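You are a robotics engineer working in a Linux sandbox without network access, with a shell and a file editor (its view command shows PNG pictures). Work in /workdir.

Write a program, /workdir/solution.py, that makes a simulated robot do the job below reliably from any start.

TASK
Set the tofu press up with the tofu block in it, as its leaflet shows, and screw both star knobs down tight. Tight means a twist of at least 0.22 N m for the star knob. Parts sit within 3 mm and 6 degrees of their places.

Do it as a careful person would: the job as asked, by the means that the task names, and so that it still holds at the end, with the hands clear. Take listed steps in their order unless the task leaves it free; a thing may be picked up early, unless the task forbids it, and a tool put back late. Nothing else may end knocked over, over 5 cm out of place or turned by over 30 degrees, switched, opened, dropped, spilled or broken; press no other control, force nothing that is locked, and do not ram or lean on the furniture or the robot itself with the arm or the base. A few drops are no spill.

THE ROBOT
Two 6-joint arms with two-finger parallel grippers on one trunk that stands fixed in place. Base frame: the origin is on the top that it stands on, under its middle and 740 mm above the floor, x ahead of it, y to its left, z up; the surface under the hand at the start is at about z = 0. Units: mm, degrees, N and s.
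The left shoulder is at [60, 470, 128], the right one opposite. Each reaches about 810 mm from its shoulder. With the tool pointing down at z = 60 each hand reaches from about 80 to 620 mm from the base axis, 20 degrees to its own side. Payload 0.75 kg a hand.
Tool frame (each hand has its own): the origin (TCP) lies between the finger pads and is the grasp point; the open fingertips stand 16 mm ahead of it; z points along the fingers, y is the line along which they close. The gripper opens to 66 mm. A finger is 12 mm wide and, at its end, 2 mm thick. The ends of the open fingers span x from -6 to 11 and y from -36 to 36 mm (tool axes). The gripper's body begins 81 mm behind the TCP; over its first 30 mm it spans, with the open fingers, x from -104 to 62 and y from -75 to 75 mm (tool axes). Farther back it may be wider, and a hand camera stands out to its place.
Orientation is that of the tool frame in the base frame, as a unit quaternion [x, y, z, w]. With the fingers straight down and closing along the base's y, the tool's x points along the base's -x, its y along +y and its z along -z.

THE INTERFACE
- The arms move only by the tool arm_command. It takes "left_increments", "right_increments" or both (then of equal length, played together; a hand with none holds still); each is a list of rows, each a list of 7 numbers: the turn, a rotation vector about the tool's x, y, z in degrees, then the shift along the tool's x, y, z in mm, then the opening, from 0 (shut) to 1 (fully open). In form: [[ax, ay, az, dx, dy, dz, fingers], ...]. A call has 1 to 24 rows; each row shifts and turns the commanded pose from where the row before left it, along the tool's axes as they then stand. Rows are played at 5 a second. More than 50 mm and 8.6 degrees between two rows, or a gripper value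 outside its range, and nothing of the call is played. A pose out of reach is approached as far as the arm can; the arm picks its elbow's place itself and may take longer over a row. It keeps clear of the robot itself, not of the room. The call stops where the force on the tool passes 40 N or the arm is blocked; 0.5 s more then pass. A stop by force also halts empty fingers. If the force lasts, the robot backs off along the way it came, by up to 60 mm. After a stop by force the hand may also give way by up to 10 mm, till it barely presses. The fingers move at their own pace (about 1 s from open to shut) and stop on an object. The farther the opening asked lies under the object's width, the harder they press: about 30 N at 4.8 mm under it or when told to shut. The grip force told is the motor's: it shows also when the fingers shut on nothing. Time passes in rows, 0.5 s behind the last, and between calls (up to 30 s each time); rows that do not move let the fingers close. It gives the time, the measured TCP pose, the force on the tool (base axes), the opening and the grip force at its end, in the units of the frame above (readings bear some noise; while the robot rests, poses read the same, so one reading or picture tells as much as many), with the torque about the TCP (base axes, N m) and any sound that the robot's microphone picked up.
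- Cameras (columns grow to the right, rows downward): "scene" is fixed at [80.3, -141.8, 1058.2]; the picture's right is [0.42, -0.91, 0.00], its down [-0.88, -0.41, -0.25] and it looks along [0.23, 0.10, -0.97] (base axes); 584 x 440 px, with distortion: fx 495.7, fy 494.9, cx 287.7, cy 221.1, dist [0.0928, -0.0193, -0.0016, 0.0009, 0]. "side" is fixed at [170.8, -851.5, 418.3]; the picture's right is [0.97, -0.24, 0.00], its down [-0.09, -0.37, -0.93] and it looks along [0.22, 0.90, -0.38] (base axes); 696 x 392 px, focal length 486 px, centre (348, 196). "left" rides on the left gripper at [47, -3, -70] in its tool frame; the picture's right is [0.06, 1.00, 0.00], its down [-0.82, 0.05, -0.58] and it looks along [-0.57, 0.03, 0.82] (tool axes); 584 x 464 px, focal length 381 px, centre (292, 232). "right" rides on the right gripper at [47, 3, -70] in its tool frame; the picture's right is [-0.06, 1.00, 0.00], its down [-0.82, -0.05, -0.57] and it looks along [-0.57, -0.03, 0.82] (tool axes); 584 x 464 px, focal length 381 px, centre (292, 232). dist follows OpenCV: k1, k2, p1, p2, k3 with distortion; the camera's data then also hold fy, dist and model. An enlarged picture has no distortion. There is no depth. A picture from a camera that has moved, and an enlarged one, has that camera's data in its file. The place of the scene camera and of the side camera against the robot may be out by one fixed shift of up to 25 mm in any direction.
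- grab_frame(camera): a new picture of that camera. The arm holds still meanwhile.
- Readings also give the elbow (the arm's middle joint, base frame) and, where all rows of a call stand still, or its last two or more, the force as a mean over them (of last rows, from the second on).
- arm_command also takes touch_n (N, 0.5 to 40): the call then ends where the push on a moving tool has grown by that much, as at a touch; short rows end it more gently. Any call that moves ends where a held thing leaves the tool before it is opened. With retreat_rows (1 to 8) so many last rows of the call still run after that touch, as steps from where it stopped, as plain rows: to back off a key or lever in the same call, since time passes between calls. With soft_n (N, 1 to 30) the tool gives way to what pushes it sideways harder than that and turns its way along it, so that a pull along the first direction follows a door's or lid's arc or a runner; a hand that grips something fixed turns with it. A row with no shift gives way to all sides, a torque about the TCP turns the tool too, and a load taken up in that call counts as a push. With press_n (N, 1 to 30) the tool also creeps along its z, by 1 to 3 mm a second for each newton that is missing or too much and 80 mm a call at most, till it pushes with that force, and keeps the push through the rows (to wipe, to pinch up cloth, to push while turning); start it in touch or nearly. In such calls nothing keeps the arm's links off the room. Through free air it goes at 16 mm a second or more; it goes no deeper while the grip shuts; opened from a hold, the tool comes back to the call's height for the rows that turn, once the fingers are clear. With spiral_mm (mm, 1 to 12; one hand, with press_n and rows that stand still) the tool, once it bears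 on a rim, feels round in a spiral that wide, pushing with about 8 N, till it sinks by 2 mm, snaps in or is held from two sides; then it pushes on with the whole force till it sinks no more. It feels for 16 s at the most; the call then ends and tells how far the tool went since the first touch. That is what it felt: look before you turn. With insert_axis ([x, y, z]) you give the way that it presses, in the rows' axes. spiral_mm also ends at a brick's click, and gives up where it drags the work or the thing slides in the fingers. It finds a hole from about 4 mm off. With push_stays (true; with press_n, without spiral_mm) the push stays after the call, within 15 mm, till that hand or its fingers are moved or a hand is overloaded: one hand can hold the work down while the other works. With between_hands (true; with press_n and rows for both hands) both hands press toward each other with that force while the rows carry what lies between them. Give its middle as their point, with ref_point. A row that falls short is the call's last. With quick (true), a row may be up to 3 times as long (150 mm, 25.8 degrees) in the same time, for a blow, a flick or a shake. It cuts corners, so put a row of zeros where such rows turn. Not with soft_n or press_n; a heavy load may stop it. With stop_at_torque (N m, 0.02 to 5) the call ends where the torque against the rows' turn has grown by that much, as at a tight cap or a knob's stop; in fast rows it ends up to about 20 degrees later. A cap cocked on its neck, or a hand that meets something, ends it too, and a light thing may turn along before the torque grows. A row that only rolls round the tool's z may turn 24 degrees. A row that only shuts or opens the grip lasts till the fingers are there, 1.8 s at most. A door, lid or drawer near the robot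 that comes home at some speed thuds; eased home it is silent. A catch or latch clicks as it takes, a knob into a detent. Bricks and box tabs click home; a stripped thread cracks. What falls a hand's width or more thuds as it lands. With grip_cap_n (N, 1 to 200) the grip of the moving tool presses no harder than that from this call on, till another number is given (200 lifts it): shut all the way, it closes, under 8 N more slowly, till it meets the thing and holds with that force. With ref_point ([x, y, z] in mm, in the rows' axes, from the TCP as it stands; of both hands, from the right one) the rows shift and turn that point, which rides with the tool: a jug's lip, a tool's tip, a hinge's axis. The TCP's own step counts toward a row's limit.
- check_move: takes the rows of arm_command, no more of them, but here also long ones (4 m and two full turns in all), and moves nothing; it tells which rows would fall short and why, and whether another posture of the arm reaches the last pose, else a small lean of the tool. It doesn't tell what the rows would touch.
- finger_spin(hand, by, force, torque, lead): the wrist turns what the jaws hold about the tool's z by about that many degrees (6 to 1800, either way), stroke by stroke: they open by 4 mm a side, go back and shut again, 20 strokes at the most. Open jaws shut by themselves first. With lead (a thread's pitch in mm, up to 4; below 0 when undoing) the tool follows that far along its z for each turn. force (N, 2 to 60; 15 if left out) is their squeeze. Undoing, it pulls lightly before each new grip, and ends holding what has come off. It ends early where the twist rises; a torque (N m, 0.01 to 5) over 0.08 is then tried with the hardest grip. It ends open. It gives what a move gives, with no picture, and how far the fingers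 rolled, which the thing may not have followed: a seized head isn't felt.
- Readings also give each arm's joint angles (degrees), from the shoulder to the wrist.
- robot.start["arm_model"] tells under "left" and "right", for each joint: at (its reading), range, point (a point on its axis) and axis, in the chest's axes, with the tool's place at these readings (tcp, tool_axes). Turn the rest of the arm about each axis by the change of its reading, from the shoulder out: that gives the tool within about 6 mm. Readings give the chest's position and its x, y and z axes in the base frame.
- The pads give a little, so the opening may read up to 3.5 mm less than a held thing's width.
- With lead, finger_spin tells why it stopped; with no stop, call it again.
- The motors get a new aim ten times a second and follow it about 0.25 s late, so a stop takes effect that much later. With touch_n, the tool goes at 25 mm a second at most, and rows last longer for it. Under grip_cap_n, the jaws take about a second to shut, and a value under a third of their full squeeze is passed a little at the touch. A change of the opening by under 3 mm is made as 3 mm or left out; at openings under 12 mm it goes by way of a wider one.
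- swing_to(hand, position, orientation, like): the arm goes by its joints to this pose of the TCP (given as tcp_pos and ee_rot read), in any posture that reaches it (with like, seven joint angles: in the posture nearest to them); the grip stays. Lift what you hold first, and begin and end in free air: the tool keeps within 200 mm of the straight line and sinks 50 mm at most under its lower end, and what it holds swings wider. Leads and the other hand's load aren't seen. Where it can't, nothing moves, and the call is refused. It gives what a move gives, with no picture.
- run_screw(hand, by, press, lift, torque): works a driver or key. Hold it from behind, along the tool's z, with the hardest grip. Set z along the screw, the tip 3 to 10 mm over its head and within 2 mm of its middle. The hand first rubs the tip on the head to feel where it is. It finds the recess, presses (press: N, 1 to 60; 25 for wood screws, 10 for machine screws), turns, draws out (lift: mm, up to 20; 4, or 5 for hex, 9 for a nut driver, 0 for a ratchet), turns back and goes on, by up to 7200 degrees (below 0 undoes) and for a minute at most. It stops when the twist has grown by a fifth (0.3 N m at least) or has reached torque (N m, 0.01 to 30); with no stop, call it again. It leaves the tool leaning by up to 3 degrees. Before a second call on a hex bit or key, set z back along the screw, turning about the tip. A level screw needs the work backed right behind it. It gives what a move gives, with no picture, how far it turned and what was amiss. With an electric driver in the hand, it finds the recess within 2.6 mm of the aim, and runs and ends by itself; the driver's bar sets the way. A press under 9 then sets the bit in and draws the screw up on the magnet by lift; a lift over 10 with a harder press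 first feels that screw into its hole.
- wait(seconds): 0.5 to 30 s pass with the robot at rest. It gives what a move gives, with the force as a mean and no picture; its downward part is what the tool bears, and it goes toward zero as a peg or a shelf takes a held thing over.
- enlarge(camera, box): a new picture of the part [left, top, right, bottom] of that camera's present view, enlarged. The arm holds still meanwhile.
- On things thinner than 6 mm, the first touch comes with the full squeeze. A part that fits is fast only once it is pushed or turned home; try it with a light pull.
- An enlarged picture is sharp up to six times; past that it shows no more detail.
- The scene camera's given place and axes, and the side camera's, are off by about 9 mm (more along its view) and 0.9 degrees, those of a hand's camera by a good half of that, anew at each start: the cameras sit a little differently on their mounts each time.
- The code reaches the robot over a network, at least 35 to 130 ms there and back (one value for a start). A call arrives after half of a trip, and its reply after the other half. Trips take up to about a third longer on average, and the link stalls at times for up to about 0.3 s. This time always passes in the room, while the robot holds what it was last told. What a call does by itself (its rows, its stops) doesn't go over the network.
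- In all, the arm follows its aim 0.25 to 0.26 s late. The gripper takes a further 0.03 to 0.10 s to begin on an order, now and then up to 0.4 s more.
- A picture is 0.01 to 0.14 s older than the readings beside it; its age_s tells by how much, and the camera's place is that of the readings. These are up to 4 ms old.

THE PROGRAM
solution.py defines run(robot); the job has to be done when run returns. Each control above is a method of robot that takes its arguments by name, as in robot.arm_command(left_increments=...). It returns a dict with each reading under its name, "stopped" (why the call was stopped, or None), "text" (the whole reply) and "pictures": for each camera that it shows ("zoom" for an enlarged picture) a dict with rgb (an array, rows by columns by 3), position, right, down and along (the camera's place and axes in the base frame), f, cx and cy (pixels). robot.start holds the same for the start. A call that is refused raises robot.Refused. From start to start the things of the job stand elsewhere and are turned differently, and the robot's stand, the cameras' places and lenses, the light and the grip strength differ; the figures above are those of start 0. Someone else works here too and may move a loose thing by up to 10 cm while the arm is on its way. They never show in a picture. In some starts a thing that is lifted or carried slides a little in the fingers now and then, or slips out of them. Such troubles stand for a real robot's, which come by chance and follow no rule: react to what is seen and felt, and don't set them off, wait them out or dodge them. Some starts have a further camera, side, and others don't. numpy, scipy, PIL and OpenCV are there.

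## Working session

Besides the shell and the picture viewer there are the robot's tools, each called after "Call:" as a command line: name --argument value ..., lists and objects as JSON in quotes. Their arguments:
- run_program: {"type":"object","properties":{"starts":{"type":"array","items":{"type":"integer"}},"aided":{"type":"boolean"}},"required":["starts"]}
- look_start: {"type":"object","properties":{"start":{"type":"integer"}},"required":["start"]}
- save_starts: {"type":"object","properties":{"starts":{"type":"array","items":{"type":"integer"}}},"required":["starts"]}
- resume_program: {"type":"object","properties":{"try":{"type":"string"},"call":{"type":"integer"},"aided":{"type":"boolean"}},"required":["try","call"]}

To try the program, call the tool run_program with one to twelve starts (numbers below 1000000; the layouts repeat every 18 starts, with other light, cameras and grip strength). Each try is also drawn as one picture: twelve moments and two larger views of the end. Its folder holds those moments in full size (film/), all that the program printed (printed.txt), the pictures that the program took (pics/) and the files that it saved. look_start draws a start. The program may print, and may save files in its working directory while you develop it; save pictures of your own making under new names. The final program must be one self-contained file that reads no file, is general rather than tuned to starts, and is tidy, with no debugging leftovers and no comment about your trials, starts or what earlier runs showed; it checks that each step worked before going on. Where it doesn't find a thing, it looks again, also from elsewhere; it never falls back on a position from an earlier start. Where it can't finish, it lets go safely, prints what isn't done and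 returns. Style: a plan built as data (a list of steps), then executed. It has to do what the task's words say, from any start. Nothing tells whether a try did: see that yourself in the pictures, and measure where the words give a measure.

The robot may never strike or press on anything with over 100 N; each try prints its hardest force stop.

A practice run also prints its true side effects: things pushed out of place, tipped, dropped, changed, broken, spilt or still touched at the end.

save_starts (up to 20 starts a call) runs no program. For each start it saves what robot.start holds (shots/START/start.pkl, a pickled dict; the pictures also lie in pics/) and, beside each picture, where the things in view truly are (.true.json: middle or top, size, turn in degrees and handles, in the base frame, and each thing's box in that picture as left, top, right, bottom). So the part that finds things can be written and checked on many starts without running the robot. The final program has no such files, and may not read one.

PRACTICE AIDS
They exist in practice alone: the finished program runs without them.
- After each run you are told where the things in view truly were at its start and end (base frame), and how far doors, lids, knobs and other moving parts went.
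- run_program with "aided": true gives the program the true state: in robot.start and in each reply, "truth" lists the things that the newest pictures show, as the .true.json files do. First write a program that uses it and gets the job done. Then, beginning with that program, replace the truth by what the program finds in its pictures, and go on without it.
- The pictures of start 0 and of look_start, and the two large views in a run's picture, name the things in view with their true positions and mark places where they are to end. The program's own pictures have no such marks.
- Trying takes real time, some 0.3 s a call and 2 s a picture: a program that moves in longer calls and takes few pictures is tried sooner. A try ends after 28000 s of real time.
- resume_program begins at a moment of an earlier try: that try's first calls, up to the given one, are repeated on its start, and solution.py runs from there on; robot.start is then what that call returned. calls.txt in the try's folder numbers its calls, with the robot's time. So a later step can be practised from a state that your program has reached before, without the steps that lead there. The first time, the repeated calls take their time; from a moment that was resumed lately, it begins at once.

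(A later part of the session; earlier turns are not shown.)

```bash
cd /workdir && python3 ev.py 075; for k in "drip" "draining" "tofu"; do grep -h "CONFIRM $k" runs/075_*/fits.txt | sed 's/.*\] \[//; s/\]//' | awk '{printf "(%.1f %.1f) ",$1,$2}'; echo; done
```

```text
075_start107 DONE calls 1016 home 0 felt 0 | 
075_start108 DONE [grid 2.2 dz0.4 y0 t0] calls 1204 home 0 felt 1 | 4:pressing board slipped out of fingers; 4:pressing board is not where it was
075_start109 DONE calls 1066 home 0 felt 0 | 
075_start110 DONE calls 1203 home 0 felt 0 | 2:draining grid does not sit right
075_start111 DONE calls 1076 home 0 felt 0 | 
075_start112 DONE [grid 2.2 dz0.4 y0 t0] [block 2.8 dz0.4 y0 t0] calls 1232 home 0 felt 0 | 5:steel collar is not where it was; 14:star knob is not tight on its seat
075_start113 DONE calls 1051 home 0 felt 1 | 
075_start114 DONE calls 1081 home 0 felt 1 | 
075_start115 DONE calls 1047 home 0 felt 0 | 
075_start116 DONE calls 1012 home 0 felt 0 | 
075_start117 DONE [block 2.2 dz0.4 y0 t0] calls 1110 home 0 felt 1 | 7:spacer sleeve is not where it was
075_start120 DONE calls 1211 home 0 felt 0 | 
(1.4 0.8) (0.3 -0.0) (0.2 -0.5) (-0.4 0.1) (0.8 0.5) (-0.8 0.7) (-0.5 0.4) (0.2 1.2) (1.2 0.3) (-0.6 0.1) (0.0 -0.7) (-0.1 0.1) 
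(0.4 -0.5) (-0.7 0.8) (-0.8 0.4) (0.8 -0.7) (0.2 -0.1) (1.5 -0.4) (0.3 0.8) (0.7 0.3) (0.3 0.8) (-0.1 -0.3) (-0.7 0.0) (-0.7 -0.2) (-0.6 0.8) 
(0.1 -0.6) (0.1 -0.2) (-0.2 0.6) (-0.2 0.6) (-0.1 -0.4) (0.1 -0.9) (-0.5 0.6) (-1.2 1.3) (1.3 -0.4) (-0.9 -0.2) (0.1 -0.6) (-0.0 -0.2) 
```

```bash
cd /workdir && ls && cat final.py && wc -l src/*.py
```

```text
build.py
cal.py
cal2.py
cal3.py
devlib.py
dims.py
dims2.py
drift.py
ed.py
ev.py
exp
final.py
fing.py
fit1.py
kl
kt
lg
mk.py
mont.py
mv
old
pics
plan_test.py
replay1.py
runs
shots
smoke.py
solution.py
src
start0
t1.py
t2.py
t3.py
t4.py
t5.py
t6.py
tmp
tools_list.py
tools_mont.py
tools_reach.py
"""Builds the clean solution.py: the sources without the development notes."""
import ast,glob,re
src=''.join(open(f).read() for f in sorted(glob.glob('/workdir/src/*.py')))
drop=set()
for n in ast.walk(ast.parse(src)):
    if isinstance(n,ast.Expr) and isinstance(n.value,ast.Call) and isinstance(n.value.func,ast.Attribute) and n.value.func.attr in('note','trace','mark'):
        drop|=set(range(n.lineno-1,n.end_lineno))
src='\n'.join(l for i,l in enumerate(src.split('\n')) if i not in drop)
src=re.sub(r'\n{4,}','\n\n\n',src)
src=re.sub(r'([^\n])\n(# -{20,})',r'\1\n\n\n\2',src)
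compile(src,'s','exec');open('/workdir/solution.py','w').write(src)
print(len(src.split('\n')),'lines')
   113 src/a_geometry.py
   130 src/b_shapes.py
   345 src/c_vision.py
   185 src/d_parts.py
   188 src/e_belief.py
   273 src/f_rig.py
   132 src/g_survey.py
   301 src/h_handler.py
   191 src/i_job.py
   240 src/j_knobs.py
    88 src/k_plan.py
  2186 total
```

```bash
cd /workdir && cp -r src old/src_075 && cat src/a_geometry.py src/b_shapes.py src/c_vision.py
```

```text
import contextlib
import functools
import itertools
from collections import Counter, namedtuple

import cv2
import numpy as np
from scipy.spatial import ConvexHull
from scipy.spatial.transform import Rotation

X, Y, Z = np.eye(3)
DEG = np.pi / 180


# ---------------------------------------------------------------- geometry

def unit(v):
    v = np.asarray(v, float)
    return v / np.maximum(np.linalg.norm(v, axis=-1, keepdims=True), 1e-9)


def norm(v):
    return float(np.linalg.norm(v))


def turn(vector):
    """Rotation matrix of a rotation vector in radians."""
    return Rotation.from_rotvec(vector).as_matrix()


def turn_of(matrix):
    return Rotation.from_matrix(matrix).as_rotvec()


def frame(rot=None, pos=(0, 0, 0)):
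    out = np.eye(4)
    if rot is not None:
        out[:3, :3] = rot
    out[:3, 3] = pos
    return out


def flat(x, y, yaw=0.0, z=0.0):
    return frame(turn(Z * yaw), (x, y, z))


def inverse(pose):
    return frame(pose[:3, :3].T, -pose[:3, :3].T @ pose[:3, 3])


def apply(pose, points):
    return np.asarray(points, float) @ pose[:3, :3].T + pose[:3, 3]


def moved(pose, step):
    """The pose turned about its own origin by step[:3] and shifted by step[3:], in world axes."""
    return frame(turn(step[:3]) @ pose[:3, :3], pose[:3, 3] + step[3:])


def step_between(start, end):
    return np.r_[turn_of(end[:3, :3] @ start[:3, :3].T), end[:3, 3] - start[:3, 3]]


def shifted(pose, shift):
    return frame(pose[:3, :3], pose[:3, 3] + shift)


def turned_about(pose, vector, point):
    rot = turn(vector)
    return frame(rot, point - rot @ point) @ pose


def lever(arm):
    """Carries a step (turn, shift) from one point of a rigid thing to the point that lies arm farther."""
    out = np.eye(6)
    out[3:, :3] = np.cross(np.eye(3), arm).T
    return out


def yaw_of(pose):
    return float(np.arctan2(pose[1, 0], pose[0, 0]))


def tilt_of(pose):
    return float(np.arccos(np.clip(pose[2, 2], -1, 1)))


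def wrap(angle, period=2 * np.pi):
    return (angle + period / 2) % period - period / 2


def heading(angle):
    return np.array([np.cos(angle), np.sin(angle), 0.0])


def bearing(start, end):
    return float(np.arctan2(end[1] - start[1], end[0] - start[0]))


def pointing_down(facing, lean=0.0):
    """Axes of a tool whose camera looks toward the heading facing, and whose fingers lean that way."""
    return turn(Z * facing) @ np.diag([-1.0, 1, -1]) @ turn(-Y * lean)


def spread(tilt, yaw, across, height):
    """Covariance of a pose from its standard deviations in degrees and mm."""
    return np.diag(np.square([tilt * DEG, tilt * DEG, yaw * DEG, across, across, height]) + 1e-12)




def cheapest(options, default=None):
    return min(options, key=lambda option: option[0], default=default)
# ---------------------------------------------------------------- shapes

ANY, WOOD, GREEN, BRIGHT, DARK = range(5)


class Shape:
    """A rigid thing as points along its rounded edges, and as convex solids that hide and block."""

    def __init__(self):
        self.rows = np.zeros((0, 16))
        self.solids, self.corners = [], np.zeros((0, 3))

    def cloud(self):
        """Points on the surface, about 5 mm apart along the edges, for finding clearances."""
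        points = np.vstack([self.rows[:, :3] + self.rows[:, 12:13] * unit(self.rows[:, 6:9] + self.rows[:, 9:12]),
                            self.corners])
        return points[np.unique(np.round(points / 5), axis=0, return_index=True)[1]]

    def bounds(self):
        return self.cloud.min(0), self.cloud.max(0)

    def looks(self):
        return sorted(set(self.rows[:, 13]) - {ANY})

    def edge(self, points, tangent, face_a, face_b, radius, look, spacing, crease=True):
        rows = np.zeros((len(points), 16))
        rows[:, 0:3], rows[:, 3:6], rows[:, 6:9], rows[:, 9:12] = points, tangent, face_a, face_b
        rows[:, 12:] = radius, look, spacing, crease
        self.rows = np.vstack([self.rows, rows])

    def line(self, start, end, face_a, face_b, radius, look, crease=True, spacing=1.5, weight=1.0):
        start, end = np.asarray(start, float), np.asarray(end, float)
        count = int(norm(end - start) / spacing)
        if count:
            along = (np.arange(count)[:, None] + 0.5) / count
            self.edge(start + along * (end - start), unit(end - start), face_a, face_b, radius, look,
                      spacing * weight, crease)

    def rim(self, points, normals, z, up, radius, look, spacing, crease=True):
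        """A level edge along an outline; up is 1 where the level face looks up, -1 where it looks down."""
        self.edge(points - radius * normals + Z * (z - up * radius), np.cross(Z, normals), Z * up, normals,
                  radius, look, spacing, crease)

    def block(self, size, z0, z1, corner=0.0, bevel=0.0, at=(0, 0), look=ANY, edges="tbv", hollow=False, solid=True):
        """An upright block with rounded corners; edges picks its top, bottom and vertical ones."""
        half = np.array([size[0] / 2 - corner, size[1] / 2 - corner, 0])
        middle = np.array([at[0], at[1], 0.0])
        spacing = 1.5 if half.any() else 0.6
        points, normals = [], []
        for k in range(4):
            out, onward = heading(k * np.pi / 2), heading((k + 1) * np.pi / 2)
            pivot = middle + half * (out + onward)
            length = 2 * abs(half @ onward)
            for s in np.arange(2.0, length - 1.9, spacing):
                points.append(pivot + corner * out - s * onward)
                normals.append(out)
            count = int(corner * np.pi / 2 / spacing) if corner > 2.5 else 0
            for a in (k + (np.arange(count) + 0.5) / max(count, 1)) * np.pi / 2:
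                points.append(pivot + corner * heading(a))
                normals.append(heading(a))
            if "v" in edges:
                self.line(pivot + Z * (z0 + bevel + 0.5), pivot + Z * (z1 - bevel - 0.5), out, onward, corner, look,
                          crease=corner < 2.5, spacing=spacing)
        points, normals = np.array(points), np.array(normals) * (-1 if hollow else 1)
        if "t" in edges:
            self.rim(points, normals, z1, 1, bevel, look, spacing)
        if "b" in edges:
            self.rim(points, normals, z0, -1, bevel, look, spacing)
        if solid and not hollow:
            self.solid(size, z0, z1, corner, 0.3 * bevel + 0.15, at)

    def lathe(self, profile, at=(0, 0), look=ANY, spacing=0.5):
        """A turned surface through (radius, z) points, listed with the material on the left."""
        profile, middle = np.array(profile, float), np.array([at[0], at[1], 0.0])
        faces = unit(np.diff(profile, axis=0))[:, ::-1] * [1, -1]
        for (radius, z), before, after in zip(profile[1:-1], faces[:-1], faces[1:]):
            count = int(2 * np.pi * radius / spacing)
            out = np.array([heading(a) for a in np.arange(count) * 2 * np.pi / count])
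            self.edge(middle + radius * out + z * Z, np.cross(Z, out), before[0] * out + before[1] * Z,
                      after[0] * out + after[1] * Z, 0, look, spacing)
        for (radius, z0), (_, z1), face in zip(profile[:-1], profile[1:], faces):
            for k in range(4 if face[0] > 0.999 else 0):
                self.line(middle + Z * (z0 + 0.3), middle + Z * (z1 - 0.3), heading(k * np.pi / 2),
                          heading((k + 1) * np.pi / 2), radius, look, crease=False, spacing=spacing)

    def solid(self, size, z0, z1, corner=0.0, inset=0.15, at=(0, 0)):
        count = 4 if corner < 0.3 else 8 if corner < 0.4 * min(size) else 24
        sides = np.array([heading(a) for a in np.arange(count) * 2 * np.pi / count])
        reach = np.abs(sides[:, :2]) @ (np.array(size) / 2 - corner) + corner + sides[:, :2] @ np.array(at, float)
        self.solids.append((np.vstack([sides, Z, -Z]), np.r_[reach, z1, -z0] - inset))

    def hull(self, points):
        planes = np.unique(ConvexHull(points).equations.round(4), axis=0)
        self.solids.append((planes[:, :3], -planes[:, 3]))
        self.corners = np.vstack([self.corners, points])

    def box(self, xs, ys, zs):
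        self.hull(list(itertools.product(xs, ys, zs)))

    def distance(self, points, within):
        """A lower bound of the least distance from the points, or within where that is less."""
        low, high = self.bounds
        points = points[np.all((points > low - within - 3) & (points < high + within + 3), axis=1)]
        if not len(points):
            return within
        return min([within] + [float((points @ normals.T - reach).max(1).min()) for normals, reach in self.solids])


def hidden(points, eye, solids):
    """Which of the points cannot be seen from eye; all are given in the solids' frame."""
    out = np.zeros(len(points), bool)
    rays = eye - points
    for normals, reach in solids:
        room = reach - points @ normals.T
        rate = rays @ normals.T
        rate[np.abs(rate) < 1e-9] = 1e-9
        when = room / rate
        out |= np.where(rate < 0, when, 0).max(1).clip(0.002) < np.where(rate > 0, when, 1).min(1).clip(None, 1)
    return out




def clearance(body, other, within=30.0):
    there = inverse(other.pose) @ body.pose
    return min(other.shape.distance(apply(there, body.shape.cloud), within),
               body.shape.distance(apply(inverse(there), other.shape.cloud), within))
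# ---------------------------------------------------------------- fitting shapes to pictures

class Body:
    """A shape at a pose."""

    def __init__(self, shape, pose):
        self.shape, self.pose = shape, pose


def camera_pose(picture):
    axes = np.column_stack([picture["right"], picture["down"], picture["along"]])
    left, _, right = np.linalg.svd(axes)
    return frame(left @ right, picture["position"])


def table_tint(rgb):
    """Colour of the nearly grey pixels, which are mostly table, scaled to a mean of one."""
    pixels = rgb[::4, ::4].reshape(-1, 3).astype(np.float32)
    level = pixels.mean(1)
    grey = (level > 70) & (level < 215) & (np.ptp(pixels, axis=1) < 0.33 * level)
    if grey.sum() < 50:
        return np.ones(3, np.float32)
    return np.median(pixels[grey] / level[grey, None], axis=0)


class Lens:
    """How a camera, which is anything with a pose, maps the room to pixels."""

    def __init__(self, eye, f, centre, size):
        self.eye, self.f, self.centre, self.size = eye, f, centre, size

    def project(self, points):
        local = apply(inverse(self.eye.pose), points)
        return self.f * local[..., :2] / np.maximum(local[..., 2:], 1.0) + self.centre

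    def rays(self, pixels):
        flat_rays = (np.asarray(pixels, float) - self.centre) / self.f
        return np.concatenate([flat_rays, np.ones_like(flat_rays[..., :1])], -1) @ self.eye.pose[:3, :3].T

    def on_level(self, pixels, z):
        rays, origin = self.rays(pixels), self.eye.pose[:3, 3]
        return origin + rays * (z - origin[2]) / np.minimum(rays[..., 2:], -1e-3)

    def inside(self, pixels, margin=0.0):
        return np.all((pixels >= margin) & (pixels <= self.size - 1 - margin), axis=-1)


class View(Lens):
    """A picture without distortion, white balanced, and the camera that took it."""

    def __init__(self, picture, eye):
        rgb = np.ascontiguousarray(picture["rgb"])
        super().__init__(eye, float(picture["f"]), np.array([picture["cx"], picture["cy"]], float) - 0.5,
                         np.array(rgb.shape[1::-1]))
        if picture.get("dist") is not None and np.any(picture["dist"]):
            cx, cy = self.centre
            lens = np.array([[self.f, 0, cx], [0, picture.get("fy", self.f), cy], [0, 0, 1]])
            rgb = cv2.undistort(rgb, lens, np.array(picture["dist"], float), None,
                                np.array([[self.f, 0, cx], [0, self.f, cy], [0, 0, 1]]))
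        self.tint = table_tint(rgb)
        self.rgb = rgb.astype(np.float32) / self.tint.astype(np.float32)
        red, green, blue = cv2.split(self.rgb)
        self.grey = (red + green + blue) / 3
        self.channels = cv2.merge([self.grey, 0.7 * (red - blue), 0.9 * (green - (red + blue) / 2)])
        self.smooth = cv2.GaussianBlur(self.channels, (0, 0), 0.8)
        self.cache = {}

    def mask(self, look):
        """How much each pixel looks like a material, from 0 to 1."""
        if look not in self.cache:
            red, green, blue = cv2.split(cv2.GaussianBlur(self.rgb, (0, 0), 0.8))
            grey = (red + green + blue) / 3
            if look == WOOD:
                value = np.minimum(((red - blue) / (grey + 20) - 0.3) / 0.2, (red - green) / (grey + 20) / 0.1)
            elif look == GREEN:
                value = ((green - np.maximum(red, blue)) / (grey + 20) - 0.1) / 0.15
            elif look == BRIGHT:
                value = (np.minimum(green, blue * 1.2) - 90) / 140
            else:
                value = (105 - np.maximum(np.maximum(red, green), blue)) / 45
            self.cache[look] = value.clip(0, 1)
        return self.cache[look]

    def response(self, look, blur):
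        """For 16 outward directions, how near each pixel lies to such an edge; also the maps' pixel size."""
        if (look, blur) not in self.cache:
            cell = max(1, int(blur / 1.5))
            angles = np.arange(16) * np.pi / 8

            def shrink(image):
                return cv2.GaussianBlur(image, (0, 0), blur)[::cell, ::cell]

            if look == ANY:
                smooth = cv2.GaussianBlur(self.channels, (0, 0), 1.2)
                gx, gy = (cv2.Sobel(smooth, cv2.CV_32F, 1 - k, k, scale=1 / 8) for k in (0, 1))
                xx, yy, xy = (gx * gx).sum(2), (gy * gy).sum(2), (gx * gy).sum(2)
                weight = 1 / (xx + yy + 16) * np.sqrt(blur / 2 + 0.5)
                cos, sin = shrink((xx - yy) * weight), shrink(2 * xy * weight)
                maps = [cos * np.cos(2 * a) + sin * np.sin(2 * a) for a in angles]
            else:
                smooth = shrink(self.mask(look)) * (2.5 * blur / cell)
                gx, gy = (cv2.Sobel(smooth, cv2.CV_32F, 1 - k, k, scale=1 / 8) for k in (0, 1))
                maps = [-gx * np.cos(a) - gy * np.sin(a) for a in angles]
            maps = np.pad(np.array(maps, np.float32).clip(0, 1), ((0, 0), (1, 1), (1, 1)), constant_values=0.1)
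            self.cache[look, blur] = maps, cell
        return self.cache[look, blur]


class Outline:
    """The edge points of a body that a view should show, with their pixels and how these move with the body."""

    def __init__(self, view, body, others=(), pitch=6.0):
        rows, eye = body.shape.rows, apply(inverse(body.pose), view.eye.pose[:3, 3])
        sight = eye - rows[:, 0:3]
        distance = np.linalg.norm(sight, axis=1)
        sight = sight / distance[:, None]
        facing_a, facing_b = (sight * rows[:, 6:9]).sum(1), (sight * rows[:, 9:12]).sum(1)
        border = facing_a * facing_b < 0
        crease = (facing_a > 0.12) & (facing_b > 0.12) & (rows[:, 15] > 0)
        across = np.cross(rows[:, 3:6], sight)
        share = (rows[:, 14] * np.linalg.norm(across, axis=1) * view.f / distance / pitch).clip(0, 1) * (border | crease)
        keep = np.diff(np.floor(np.r_[0.5, np.cumsum(share) + 0.5])) > 0
        rows, border, across = rows[keep], border[keep], unit(across[keep])
        middle = unit(rows[:, 6:9] + rows[:, 9:12])
        across *= np.where((across * middle).sum(1) < 0, -1, 1)[:, None]
        local = rows[:, 0:3] + rows[:, 12:13] * np.where(border[:, None], across, middle)
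        points = apply(body.pose, local)
        pixels = view.project(points)
        keep = view.inside(pixels, 4) & (apply(inverse(view.eye.pose), points)[:, 2] > 20)
        for other in (body, *others):
            back = inverse(other.pose)
            keep[keep] = ~hidden(apply(back, points[keep]), apply(back, view.eye.pose[:3, 3]), other.shape.solids)
        self.view, self.body = view, body
        self.points, self.pixels, self.rows = points[keep], pixels[keep], rows[keep]
        self.border = border[keep]
        self.looks = np.where(self.border, self.rows[:, 13], ANY).astype(int)
        for other in others:
            alike, back = np.flatnonzero(np.isin(self.looks, other.shape.looks)), inverse(other.pose)
            if len(alike):
                beyond = 2 * apply(body.pose, (local - 2 * across)[keep][alike]) - view.eye.pose[:3, 3]
                self.looks[alike[hidden(apply(back, beyond), apply(back, view.eye.pose[:3, 3]), other.shape.solids)]] = ANY
        seen = apply(inverse(view.eye.pose), self.points)
        gain = np.zeros((len(seen), 2, 3))
        gain[:, 0, 0] = gain[:, 1, 1] = 1
        gain[:, :, 2] = -seen[:, :2] / seen[:, 2:]
        self.gain = (gain * (view.f / seen[:, 2])[:, None, None]) @ view.eye.pose[:3, :3].T
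        tangent, outward = (np.einsum("nij,nj->ni", self.gain, v @ body.pose[:3, :3].T)
                            for v in (self.rows[:, 3:6], across[keep]))
        self.tangents = unit(tangent)
        self.normals = self.tangents[:, ::-1] * [1, -1]
        self.normals *= np.where((self.normals * outward).sum(1) < 0, -1, 1)[:, None]

    def __len__(self):
        return len(self.points)

    def motion(self):
        """Pixel shift of each point for a small step of the body."""
        arm = (self.points - self.body.pose[:3, 3])[:, None, :]
        return np.concatenate([np.cross(arm, self.gain), self.gain], axis=2)

    def blur(self, reach, known):
        """How many mm a point that lies reach from the body's origin would stay uncertain after a fit.

        Along the known direction, the body's place is had from elsewhere.
        """
        jacobian = np.einsum("ni,nij->nj", self.normals, self.motion()) / ([reach] * 3 + [1] * 3)
        jacobian = np.vstack([jacobian / 2, np.eye(6) / 5, np.r_[0, 0, 0, 4 * known]])
        return float(np.sqrt(np.trace(np.linalg.inv(jacobian.T @ jacobian))))

    def measure(self, reach):
        """Finds up to four edges across each point: their offsets in pixels and their strengths."""
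        span = max(reach, 9) + 2
        steps = np.arange(-span, span + 1, dtype=np.float32)
        spots = [((self.pixels + side * self.tangents)[:, None] + steps[:, None] * self.normals[:, None])
                 .astype(np.float32) for side in (0.0, -2.0, 2.0)]
        profile = sum(cv2.remap(self.view.smooth, s, None, cv2.INTER_CUBIC, borderMode=cv2.BORDER_REPLICATE)
                      for s in spots) / 3
        slope = np.linalg.norm(profile[:, 2:] - profile[:, :-2], axis=2) / 2
        grain = 2.0 + 2.5 * np.percentile(slope, 35, axis=1, keepdims=True).clip(0, 3)
        before, here, after = slope[:, :-2], slope[:, 1:-1], slope[:, 2:]
        peaks = np.where((here > before) & (here >= after) & (np.abs(steps[2:-2]) <= reach), here, 0)
        strengths = peaks ** 2 / (peaks ** 2 + grain ** 2) * np.sqrt(peaks / (here.max(1, keepdims=True) + 1e-6))
        self.telling = np.zeros(len(self), bool)
        for look in {WOOD, GREEN, DARK} & set(self.looks):
            material = cv2.remap(self.view.mask(look), spots[0], None, cv2.INTER_LINEAR, borderMode=cv2.BORDER_REPLICATE)
            drop = (material[:, :-4] - material[:, 4:]).clip(0, 0.6) / 0.6
            telling = (self.looks == look) & (drop.max(1) > 0.6)
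            strengths[telling] = (drop * (0.3 + strengths) * (peaks > 0))[telling].clip(0, 1)
            self.telling |= telling
        best = np.argsort(-strengths, axis=1)[:, :4]
        bend = np.minimum(before - 2 * here + after, -1e-6)
        self.offsets = np.take_along_axis(steps[2:-2] + (0.5 * (before - after) / bend).clip(-0.5, 0.5), best, 1)
        self.strengths = np.take_along_axis(strengths, best, 1)

    def agreement(self, within=1.5):
        """For each point, whether the picture has an edge there."""
        self.measure(int(within) + 2)
        return ((np.abs(self.offsets) < within) & (self.strengths > 0.2)).any(1)


def search(body, views, others, cov, blurs, seed=0):
    """Moves the body, by about as much as cov allows, to where its outlines best meet the pictures' edges."""
    random = np.random.default_rng(seed)
    start, information = body.pose, np.linalg.inv(cov)
    for blur in blurs:
        outlines = [o for o in (Outline(view, body, others, 8) for view in views) if len(o)]
        count = sum(map(len, outlines))
        if count < 8:
            return
        thin = count // 200 + 1
        groups = []
        for o in outlines:
            bins = np.round(np.arctan2(o.normals[:, 1], o.normals[:, 0]) * 8 / np.pi).astype(int) % 16
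            jacobian = o.motion()
            for look in {ANY, *o.looks}:
                pick = np.flatnonzero((o.looks == look) | (look == ANY))[::thin]
                maps, cell = o.view.response(look, blur)
                weight = min(1.0, 4 / blur) if look == ANY else 1.0
                groups.append((maps, bins[pick, None], o.pixels[pick] / cell + 1.5, jacobian[pick] / cell, weight))
        total = sum(len(g[1]) * g[4] for g in groups)
        mean, so_far = np.zeros(6), step_between(start, body.pose)
        for _ in range(5):
            steps = random.standard_normal((600, 6)) @ np.linalg.cholesky(cov + 1e-14 * np.eye(6)).T + mean
            steps[0] = mean
            scores = -0.003 * (((steps + so_far) @ information) * (steps + so_far)).sum(1)
            for maps, bins, pixels, jacobian, weight in groups:
                spots = (pixels[:, :, None] + jacobian @ steps.T).astype(np.int32)
                scores += maps[bins, spots[:, 1].clip(0, maps.shape[1] - 1),
                               spots[:, 0].clip(0, maps.shape[2] - 1)].sum(0) * weight / total
            elite = steps[np.argsort(-scores)[:30]]
            mean = elite[:10].mean(0)
            cov = 0.15 * cov + 1.2 * (elite - mean).T @ (elite - mean) / len(elite)
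        body.pose = moved(body.pose, mean)
        cov = 2 * cov + 0.004 * np.linalg.inv(information)


def refine(body, views, others, expected, cov, widths):
    """Fits the body to the edges near its outlines and gives the covariance that is left."""
    normal = prior = np.linalg.inv(cov)
    for width in widths:
        outlines = [o for o in (Outline(view, body, others) for view in views) if len(o)]
        if not outlines:
            break
        for o in outlines:
            o.measure(int(2.5 * width) + 1)
        jacobian = np.vstack([np.einsum("ni,nij->nj", o.normals, o.motion()) for o in outlines])
        offsets, strengths = np.vstack([o.offsets for o in outlines]), np.vstack([o.strengths for o in outlines])
        trust = np.concatenate([np.where(o.telling, 1.0, np.where(o.border, 1.0, 0.4) * min(1.0, 1.5 / width))
                                for o in outlines])[:, None] / np.clip(width, 2, 3) ** 2
        pull, step = prior @ step_between(body.pose, expected), np.zeros(6)
        for _ in range(6):
            likely = strengths * np.exp(-0.5 * ((offsets - (jacobian @ step)[:, None]) / width) ** 2)
            weights = likely / (likely.sum(1, keepdims=True) + 0.15) * trust
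            normal = prior + jacobian.T @ (jacobian * weights.sum(1)[:, None])
            step = np.linalg.solve(normal, pull + jacobian.T @ (weights * offsets).sum(1))
        body.pose = moved(body.pose, step)
    return np.linalg.inv(normal)


def support(body, views, others):
    """The share of the outline points that lie on an edge, and how many points there are."""
    outlines = [Outline(view, body, others) for view in views]
    hits = np.concatenate([np.zeros(0, bool)] + [o.agreement() for o in outlines if len(o)])
    return (float(hits.mean()) if len(hits) else 0.0), len(hits)


class Fit:
    """The best match of a shape to the views, given where it is expected and how surely; near narrows the search."""

    def __init__(self, shape, expected, cov, views, others=(), tries=2, near=None):
        self.expected, self.prior, near = expected, cov, cov if near is None else near
        self.pose, self.cov, self.share, self.count, self.surprise = expected, cov, 0.0, 0, 0.0
        outlines = [o for o in (Outline(view, Body(shape, expected), others, 12) for view in views) if len(o)]
        if not outlines:
            return
        motion = np.vstack([o.motion() for o in outlines])
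        best = -np.inf

        def doubt(spread_of_pose):
            return np.sqrt(np.einsum("nij,jk,nik->n", motion, spread_of_pose, motion).mean() / 2)

        scopes = [None] * int(min(doubt(cov), doubt(near)) < 12) + [cov] * int(doubt(cov) < 0.8 * doubt(near)) + [near] * tries
        for seed, scope in enumerate(scopes):
            body = Body(shape, expected)
            if scope is not None:
                blurs = [blur for blur in (24, 12, 6) if doubt(scope) > 0.9 * blur] + [3]
                search(body, views, others, 2 * scope, blurs[seed == len(scopes) - 1:] or blurs, seed)
            fitted = refine(body, views, others, expected, cov, (4, 2.5, 1.5, 1.0))
            share, count = support(body, views, others)
            step = step_between(expected, body.pose)
            surprise = float(step @ np.linalg.solve(cov, step))
            merit = share * count / (count + 15) - 0.003 * surprise
            if merit > best:
                best, self.pose, self.cov = merit, body.pose, fitted
                self.share, self.count, self.surprise = share, count, surprise
            if self.share > 0.8 and self.surprise < 15:
                break


def sightings(view, look, level, outline, angles, cell, area, count):
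    """Poses at which a level outline of this look shows best in the view, as (score, pose), the best first."""
    border = np.array(list(itertools.product((0, view.size[0]), (0, view.size[1]))))
    corners = view.on_level(border, level)[:, :2]
    low, high = np.maximum(corners.min(0), area[0]), np.minimum(corners.max(0), area[1])
    if np.any(high - low < 20 * cell):
        return []
    xs, ys = np.meshgrid(*(np.arange(a, b, cell) for a, b in zip(low, high)))
    pixels = view.project(np.dstack([xs, ys, np.full_like(xs, level)])).astype(np.float32)
    material = 1 - np.log(view.grey.clip(0) + 25) / 2 if look == ANY else view.mask(look)
    chart = cv2.remap(material.astype(np.float32), pixels, None, cv2.INTER_LINEAR, borderMode=cv2.BORDER_REPLICATE)
    chart = cv2.GaussianBlur(chart, (0, 0), 1.1)
    slopes = [cv2.Sobel(chart, cv2.CV_32F, 1 - k, k, scale=1 / 8) for k in (0, 1)]
    weight = view.inside(pixels, 3) / np.sqrt(slopes[0] ** 2 + slopes[1] ** 2 + 0.035 ** 2)
    slopes = [(slope * weight).astype(np.float32) for slope in slopes]
    points, normals = outline
    half = int(np.linalg.norm(points, axis=1).max() / cell) + 2
    best, best_angle = np.full(chart.shape, -1.0), np.zeros(chart.shape)
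    for angle in angles:
        rot = turn(Z * angle)[:2, :2]
        spots = np.round(points @ rot.T / cell).astype(int) + half
        score = 0
        for slope, inward in zip(slopes, -rot @ normals.T):
            kernel = np.zeros((2 * half + 1, 2 * half + 1), np.float32)
            np.add.at(kernel, (spots[:, 1], spots[:, 0]), inward / len(points))
            score = score + cv2.filter2D(slope, -1, kernel, borderType=cv2.BORDER_CONSTANT)
        best_angle[score > best] = angle
        best = np.maximum(best, score)
    found = []
    for _ in range(count):
        at = np.unravel_index(best.argmax(), best.shape)
        found.append((float(best[at]), flat(xs[at], ys[at], best_angle[at], level)))
        best[np.hypot(xs - xs[at], ys - ys[at]) < 18] = -1
    return found


def oblong(length, width):
    """Points along the sides of a rectangle, with their outward normals."""
    sides = [((s, k * width / 2), (0, k)) for s in np.arange(2 - length / 2, length / 2 - 1) for k in (1, -1)]
    sides += [((k * length / 2, s), (k, 0)) for s in np.arange(2 - width / 2, width / 2 - 1) for k in (1, -1)]
    return np.array(sides, float).swapaxes(0, 1)


def circle(radius):
    normals = np.array([heading(a)[:2] for a in np.arange(48) * np.pi / 24])
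    return radius * normals, normals
```

```bash
cd /workdir && cat src/d_parts.py src/e_belief.py
```

```text
# ---------------------------------------------------------------- the parts of the press (mm)

BASE_TOP, ROD_AT, ROD_TOP = 20.0, 90.0, 132.5


def base_shape():
    shape = Shape()
    shape.block((224, 140), 7.8, BASE_TOP, corner=2, bevel=2, look=WOOD)
    shape.block((221.5, 137), 0, 7.8, corner=0.5, bevel=0.5, edges="b")
    shape.block((153, 117), BASE_TOP, BASE_TOP + 5, corner=0.4, bevel=0.4, edges="tb", solid=False)
    shape.block((143, 107), BASE_TOP, BASE_TOP + 5, bevel=0.4, edges="tb", hollow=True)
    for side in (1, -1):
        shape.solid((153, 5), BASE_TOP, BASE_TOP + 5, inset=0.3, at=(0, side * 56))
        shape.solid((5, 117), BASE_TOP, BASE_TOP + 5, inset=0.3, at=(side * 74, 0))
        at = (side * ROD_AT, 0)
        shape.lathe([(3.9, BASE_TOP), (3.9, ROD_TOP - 0.9), (3.0, ROD_TOP), (0, ROD_TOP)], at)
        shape.solid((8, 8), BASE_TOP, ROD_TOP - 0.5, 4, 0.3, at)
    return shape


def pan_shape():
    shape = Shape()
    shape.block((140, 104), 0, 22, corner=8, bevel=0.8, look=BRIGHT, edges="t", solid=False)
    shape.block((140, 104), 0, 22, corner=8, bevel=4, look=BRIGHT, edges="bv", solid=False)
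    shape.block((134, 98), 0, 22, corner=5, bevel=0.8, edges="t", hollow=True)
    shape.solid((140, 104), 0, 3, 8, 1.4)
    for side in (1, -1):
        shape.solid((128, 3), 2, 22, inset=0.5, at=(0, side * 50.5))
        shape.solid((3, 92), 2, 22, inset=0.5, at=(side * 68.5, 0))
    return shape


def grid_shape():
    shape = Shape()
    shape.block((128, 88), 0, 8, corner=0.8, bevel=0.8, look=GREEN)
    for side in (1, -1):
        shape.block((4.5, 32), 7, 38, corner=1.5, bevel=1.5, at=(side * 56.6, 0), look=GREEN, edges="tv")
        for gap in range(-3, 4):
            y = gap * 11.44 + side * 2.5
            shape.line((-53, y, 7.2), (53, y, 7.2), Z, -side * Y, 0.8, ANY, weight=0.3)
    return shape


def tofu_shape(width=56.0):
    shape = Shape()
    shape.block((98, width), 0, 42, corner=2.4, bevel=2.4, look=BRIGHT)
    return shape


def board_shape():
    shape = Shape()
    shape.block((216, 80), 0, 14, look=WOOD)
    shape.block((80, 18), 13, 34, corner=2.5, bevel=2.5, edges="tv")
    for side in (1, -1):
        shape.lathe([(9, 14), (5, 14), (5, 0)], (side * ROD_AT, 0))
    return shape


def ring_shape(diameter, height):
    shape, outer = Shape(), diameter / 2
    shape.lathe([(4.5, 0), (outer - 0.6, 0), (outer, 0.6), (outer, height - 0.6), (outer - 0.6, height),
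                 (5.1, height), (4.5, height - 0.6), (4.5, 0)])
    shape.solid((diameter, diameter), 0, height - 0.4, outer, 0.3)
    return shape


def knob_shape():
    shape, angles = Shape(), np.arange(240) * np.pi / 120
    outline = np.array([(17.85 + 2.15 * np.cos(5 * a)) * heading(a) for a in angles])
    normals = np.cross(unit(np.roll(outline, -1, 0) - np.roll(outline, 1, 0)), Z)
    shape.rim(outline, normals, 21.4, 1, 1.8, DARK, 0.5)
    shape.rim(outline, normals, 12, -1, 1.8, DARK, 0.5)
    shape.lathe([(0, 0), (9.85, 0), (9.85, 12)], look=DARK)
    shape.solid((31, 31), 12, 21.4, 15.5, 0.7)
    shape.solid((19.7, 19.7), 0, 12, 9.85, 0.3)
    for lobe in range(5):
        shape.solid((12, 12), 12, 21.4, 6, 0.7, 14 * heading(lobe * 72 * DEG)[:2])
    return shape




def leaflet_shape():
    """The leaning leaflet; its origin is the middle of its lower edge and x points away from the robot."""
    shape, up = Shape(), unit([134, 0, 265])
    front = np.cross(up, Y)
    shape.line((0, -210, 1), (0, 210, 1), front, -up, 0, BRIGHT, spacing=6)
    for side in (1, -1):
        shape.line((0, side * 210, 0), (134, side * 210, 265), unit(front + side * Y * 0.1), unit(side * Y * 0.1 - front), 0,
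                   BRIGHT, spacing=6)
    shape.hull([(x, y, z) for x, z in ((0, 0), (134, 267), (145, 267), (200, 0)) for y in (-212, 212)])
    return shape


def column_shape(*tiers):
    """A part of the robot's stand, from (diameter, height) pairs."""
    shape = Shape()
    for diameter, height in tiers:
        shape.block((diameter, diameter), 0, height, corner=diameter / 2, edges="t")
    return shape


Grip = namedtuple("Grip", "tip facing width cost cant")
Sign = namedtuple("Sign", "look level outline angles cell area", defaults=[((-80, -620), (740, 660))])
Kind = namedtuple("Kind", "name shape height round sign grips spare foot", defaults=((), 0, 0))


def grips(tips, facings, width, cost=0.0, cants=(0,)):
    """Ways to grip: where the fingertips go, which way the camera faces, how wide the part is there.

    A cant tips the hand toward one finger; the part follows as the fingers shut.
    """
    return [Grip(np.array(tip, float), facing * DEG, width, cost, frame(turn(X * cant * DEG)))
            for tip, facing, cant in itertools.product(tips, facings, cants)]


AROUND = range(0, 360, 30)
HALF_TURN = np.arange(0, 180, 5) * DEG
LOWER_EDGE = np.array([((0, y), (-1, 0)) for y in range(-208, 209, 2)]
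                      + [((x, k * 210), (0, k)) for x in range(2, 22) for k in (1, -1)], float).swapaxes(0, 1)
PAN_RIM = np.concatenate([oblong(132, 96), oblong(142, 106) * [[[1]], [[-1]]]], axis=1)
HOLE = Sign(ANY, 16, circle(4.5), [0.0], 1.2)

LEAFLET = Kind("leaflet", leaflet_shape(), 265, False,
               Sign(BRIGHT, 0, LOWER_EDGE, np.arange(-20, 21, 2) * DEG, 3, ((300, -450), (610, 550))))
BASE = Kind("base", base_shape(), ROD_TOP, False, Sign(WOOD, 15, oblong(226, 142), HALF_TURN, 3))
PAN = Kind("drip pan", pan_shape(), 22, False, Sign(ANY, 22, PAN_RIM, np.arange(0, 180, 3) * DEG, 2),
           grips([(-38, 50.5, 8.5), (-38, -50.5, 8.5)], [0], 3) + grips([(38, 50.5, 8.5), (38, -50.5, 8.5)], [180], 3)
           + grips([(0, 50.5, 8.5), (0, -50.5, 8.5)], (0, 180), 3, 3.0), spare=22)
GRID = Kind("draining grid", grid_shape(), 38, False, Sign(GREEN, 7, oblong(129, 89), HALF_TURN, 3),
            grips([(56.6, 0, 19)], [180], 32) + grips([(-56.6, 0, 19)], [0], 32)
            + grips([(56.6, 0, 19)], [0], 32, 2.0) + grips([(-56.6, 0, 19)], [180], 32, 2.0)
            + grips([(56.6, 0, 21), (-56.6, 0, 21)], (90, 270), 4.5, 2.0)
            + grips([(56.6, 0, 27), (-56.6, 0, 27)], (90, 270), 4.5, 2.6), spare=20)
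TOFU = Kind("tofu block", tofu_shape(), 42, False, Sign(BRIGHT, 44, oblong(98, 56), HALF_TURN, 3),
            grips([(0, 0, 15)], (0, 180), 56) + grips([(6, 0, 15), (-6, 0, 15)], (0, 180), 56, 1.5)
            + grips([(0, 0, 15)], (0, 180), 56, 1.5, (7, -7)), spare=10, foot=4)
BOARD = Kind("pressing board", board_shape(), 34, False, Sign(WOOD, 8, oblong(218, 83), HALF_TURN, 3),
             grips([(0, 0, 17)], (0, 180), 18) + grips([(15, 0, 17), (-15, 0, 17)], (0, 180), 18, 1.0), spare=22)
COLLAR = Kind("steel collar", ring_shape(30, 8), 8, True, HOLE._replace(level=8), grips([(0, 0, 1.0)], AROUND, 30), 16)
SLEEVE = Kind("spacer sleeve", ring_shape(20, 24), 24, True, HOLE._replace(level=24), grips([(0, 0, 7)], AROUND, 20), 18)
KNOB = Kind("star knob", knob_shape(), 21.4, True, Sign(DARK, 17, circle(18.5), [0.0], 2),
            grips([(0, 0, 8)], range(0, 360, 36), 38.8), 16)
INVENTORY = [LEAFLET, BASE, BOARD, PAN, GRID, TOFU, KNOB, KNOB, COLLAR, COLLAR, SLEEVE, SLEEVE]


# ---------------------------------------------------------------- the gripper (tool frame, mm)

FULL_GAP, FINGERTIP = 66.0, 16.0


def finger_outline(gap):
    """The edges of both fingers that the hand's own camera sees against the room."""
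    shape, eye = Shape(), np.array([47.0, 0, -70])
    edges = [((7.9, 2.8, 14.4), (16.0, 18.3, -24), X), ((-1.0, -0.07, 15.9), (5.0, 0.08, 16.2), Z),
             ((-2.85, 0.15, 14.4), (-16.2, 3.74, -24), -Y)]
    for side, (start, end, outward) in itertools.product((1, -1), edges):
        start, end = ((np.array(p) + Y * gap / 2) * [1, side, 1] for p in (start, end))
        sight = unit(eye - start)
        normal = unit(np.cross(end - start, sight))
        normal *= np.sign(normal @ (outward * [1, side, 1]))
        shape.line(start, end, unit(normal + sight), unit(normal - sight), 0, DARK, spacing=0.3)
    return shape


@functools.lru_cache(None)
def finger_shape(gap, margin=0.0):
    shape = Shape()
    sections = ((FINGERTIP + margin, -3.5, 7.6, 2.2), (-24, -16.5, 17, 18.5), (-48, -27, 28, 23), (-78, -23, 23, 22))
    for side in (1, -1):
        shape.hull([(x, side * (y + gap / 2), z) for z, low, high, thick in sections
                    for x in (low - margin, high + margin) for y in (-margin, thick + margin)])
    return shape


@functools.lru_cache(None)
def hand_shape(gap):
    shape = Shape()
    shape.solids, shape.corners = list(finger_shape(gap).solids), finger_shape(gap).corners
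    shape.box((-22, 22), (-76, 76), (-100, -76))
    shape.box((-32, 32), (-76, 76), (-104, -97))
    shape.box((20, 64), (-14, 14), (-97, -69))
    shape.box((-116, -20), (-23, 23), (-140, -94))
    shape.box((-36, 36), (-36, 36), (-235, -100))
    return shape


# ---------------------------------------------------------------- what is known, and how surely

class Belief:
    """One Kalman filter over the errors of the arms, the cameras and the parts, six numbers to a block."""

    SIZE = 6 * 21

    def __init__(self):
        self.cov, self.correctors = np.zeros((self.SIZE, self.SIZE)), []

    def claim(self, correct, cov):
        block = slice(6 * len(self.correctors), 6 * len(self.correctors) + 6)
        self.correctors.append(correct)
        self.cov[block, block] = cov
        return block

    def loosen(self, block, cov, keep=1.0):
        self.cov[block] *= keep
        self.cov[:, block] *= keep
        self.cov[block, block] += cov

    def update(self, jacobian, fit):
        gain = self.cov @ jacobian.T @ np.linalg.inv(fit.prior)
        change = gain @ step_between(fit.expected, fit.pose)
        self.cov += np.diag((0.04 * change) ** 2) - gain @ (fit.prior - fit.cov) @ gain.T
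        self.cov = (self.cov + self.cov.T) / 2
        for correct, step in zip(self.correctors, change.reshape(-1, 6)):
            correct(step)


class Node:
    """A part or a camera whose pose is estimated. It rides on its parent, where it has one."""

    def __init__(self, belief, local, cov, parent=None, shape=None):
        self.belief, self.local, self.parent, self.shape = belief, local, parent, shape
        self.block = belief.claim(self.correct, cov)

    @property
    def pose(self):
        return self.local if self.parent is None else self.parent.pose @ self.local

    def correct(self, step):
        self.local = moved(self.local, step)

    def parent_axes(self):
        return np.eye(6) if self.parent is None else np.kron(np.eye(2), self.parent.pose[:3, :3])

    def jacobian(self, at):
        """How the errors turn this node and shift the point of it that lies at the given place."""
        out = np.zeros((6, Belief.SIZE)) if self.parent is None else self.parent.jacobian(at)
        out[:, self.block] += lever(at - self.pose[:3, 3]) @ self.parent_axes()
        return out

    def put(self, pose, cov, parent=None):
        """Forgets what was known and starts from this pose; cov is given in world axes."""
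        self.parent = parent
        self.local = pose if parent is None else inverse(parent.pose) @ pose
        self.belief.loosen(self.block, self.parent_axes().T @ cov @ self.parent_axes(), keep=0)

    def loosen(self, cov):
        self.belief.loosen(self.block, self.parent_axes().T @ cov @ self.parent_axes())

    def fit(self, views, others=(), near=None):
        """Matches the shape to views that one camera took from one place."""
        eye, pose = views[0].eye, self.pose
        jacobian = self.jacobian(pose[:3, 3]) - eye.jacobian(pose[:3, 3])
        seen = np.vstack([Outline(view, self, others, 20).points for view in views])
        middle = seen.mean(0) if len(seen) else pose[:3, 3]
        sight = middle - eye.pose[:3, 3]
        noise = spread(0.12, 0.12, 0.08, 0.08)
        noise[3:, 3:] += np.outer(sight, sight) * 0.003 ** 2
        carry = lever(pose[:3, 3] - middle)
        prior = jacobian @ self.belief.cov @ jacobian.T + carry @ noise @ carry.T
        fit = Fit(self.shape, pose, prior, views, others, near=near)
        fit.accept = lambda: self.belief.update(jacobian, fit)
        return fit


class Part(Node):
    """One of the things of the job; found says whether its pose is known at all, fallen that it may lie anyhow."""

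    def __init__(self, belief, kind):
        super().__init__(belief, np.eye(4), np.zeros((6, 6)), shape=kind.shape)
        self.kind, self.name, self.found, self.fallen = kind, kind.name, False, False

    def outline_points(self):
        return apply(self.pose, self.shape.cloud)


class Posture:
    """Where an arm's joints lie when its tool has a given pose."""

    UPPER, FORE, HAND = 305.8, 300.0, 200.0

    def __init__(self, shoulder, tool):
        self.shoulder, self.tool = shoulder, tool
        along = tool[:3, 2]
        self.wrist = tool[:3, 3] - self.HAND * along
        line = self.wrist - shoulder
        self.span, self.bearing = norm(line), float(np.arctan2(line[1], line[0]))
        sideways = heading(self.bearing + np.pi / 2)
        part = (self.UPPER ** 2 - self.FORE ** 2 + self.span ** 2) / (2 * self.span)
        rise = np.sqrt(max(self.UPPER ** 2 - part ** 2, 0))
        self.elbow = shoulder + (part * line + rise * np.cross(line, sideways)) / self.span
        fore = unit(self.wrist - self.elbow)
        hinge = unit(np.cross(fore, along))
        hinge = hinge if hinge @ sideways >= 0 else -hinge
        self.twist = float(np.arctan2(np.cross(sideways, hinge) @ fore, sideways @ hinge))
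        self.pitch = float(np.arctan2(np.cross(fore, along) @ hinge, fore @ along))
        self.roll = float(np.arctan2(np.cross(hinge, tool[:3, 1]) @ along, hinge @ tool[:3, 1]))
        self.axes = np.array([Z, sideways, sideways, fore, hinge, along])
        self.points = np.array([shoulder, shoulder, self.elbow, self.wrist, self.wrist, self.wrist])

    def bent(self, angles):
        """The tool's pose with each joint turned by so much more."""
        pose = self.tool
        for vector, point in zip((self.axes * angles[:, None])[::-1], self.points[::-1]):
            pose = turned_about(pose, vector, point)
        return pose

    def jacobian(self, at):
        return np.vstack([self.axes.T, np.cross(self.axes, at - self.points).T])

    def strain(self):
        """Under 1 where the joints have room to spare; grows toward their limits."""
        outward = (self.wrist - self.shoulder) @ heading(self.bearing)
        return max((self.span - 520) / 76, (260 - self.span) / 90, (170 - outward) / 90, abs(self.roll) / (165 * DEG),
                   abs(self.twist) / (80 * DEG), abs(self.pitch - 69 * DEG) / (52 * DEG), abs(self.bearing) / (135 * DEG))

    def links(self):
        """Points along the upper arm and the forearm."""
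        along = np.linspace(0, 1, 7)[:, None]
        return np.vstack([self.shoulder + along * (self.elbow - self.shoulder), self.elbow + along * (self.wrist - self.elbow)])


class Arm:
    """An arm whose joints truly stand off their readings, by a fixed offset and a slack that changes as it moves."""

    OFFSET = np.diag(np.square([1.3, 1.0, 2.5, 2.5, 2.5, 2.5]) * DEG ** 2)
    SLACK = np.diag(np.square([0.07, 0.07, 0.1, 0.15, 0.2, 0.15]) * DEG ** 2)

    def __init__(self, belief, name, start):
        self.belief, self.name = belief, name
        self.side = 1 if name == "left" else -1
        self.shoulder = np.array(start["chest position"], float) + start["arm_model"][name]["point"][1]
        self.offset, self.slack, self.read = np.zeros(6), np.zeros(6), None
        self.offset_block = belief.claim(lambda step: self.correct(step, 0), self.OFFSET)
        self.slack_block = belief.claim(lambda step: self.correct(0, step), self.SLACK)
        self.take_in(start)
        mount = inverse(self.read) @ camera_pose(start["pictures"][name])
        self.camera = Node(belief, mount, spread(0.45, 0.45, 4.5, 4.5), self)
        picture = start["pictures"][name]
        self.optics = (float(picture["f"]), np.array([picture["cx"], picture["cy"]]), 2 * np.array([picture["cx"], picture["cy"]]))
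        self.fingers = Node(belief, np.eye(4), spread(0.3, 0.3, 0.5, 0.5), self, finger_outline(FULL_GAP))
        self.opening, self.held, self.grip, self.held_gap = FULL_GAP, None, None, 0.0

    def correct(self, offset, slack):
        self.offset, self.slack = self.offset + offset, self.slack + slack
        self.pose = Posture(self.shoulder, self.read).bent(self.offset + self.slack)
        self.posture = Posture(self.shoulder, self.pose)

    def jacobian(self, at):
        out = np.zeros((6, Belief.SIZE))
        out[:, self.offset_block] = out[:, self.slack_block] = self.posture.jacobian(at)
        return out

    def take_in(self, reply):
        read = frame(Rotation.from_quat(reply[self.name + "_ee_rot"]).as_matrix(), reply[self.name + "_tcp_pos"])
        step = np.zeros(6) if self.read is None else step_between(self.read, read)
        keep = np.exp(-norm(step[3:]) / 350 - norm(step[:3]) / (80 * DEG))
        self.belief.loosen(self.slack_block, (1 - keep ** 2) * self.SLACK, keep)
        self.read, self.gap = read, float(reply[self.name + "_finger_gap"])
        self.force = np.array(reply[self.name + "_contact_force"], float)
        self.twist = float(np.array(reply[self.name + "_ft_torque"]) @ read[:3, 2])
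        self.correct(0, (keep - 1) * self.slack)

    def release(self):
        """Ends the hold, and gives the part that was held."""
        part, self.held = self.held, None
        part.put(part.pose, spread(0.7, 1.5, 1.5, 1.0))
        part.shape = part.kind.shape
        return part

    def reading_for(self, pose):
        """What the tool reads when it truly has this pose."""
        return Posture(self.shoulder, pose).bent(-self.offset - self.slack)
```

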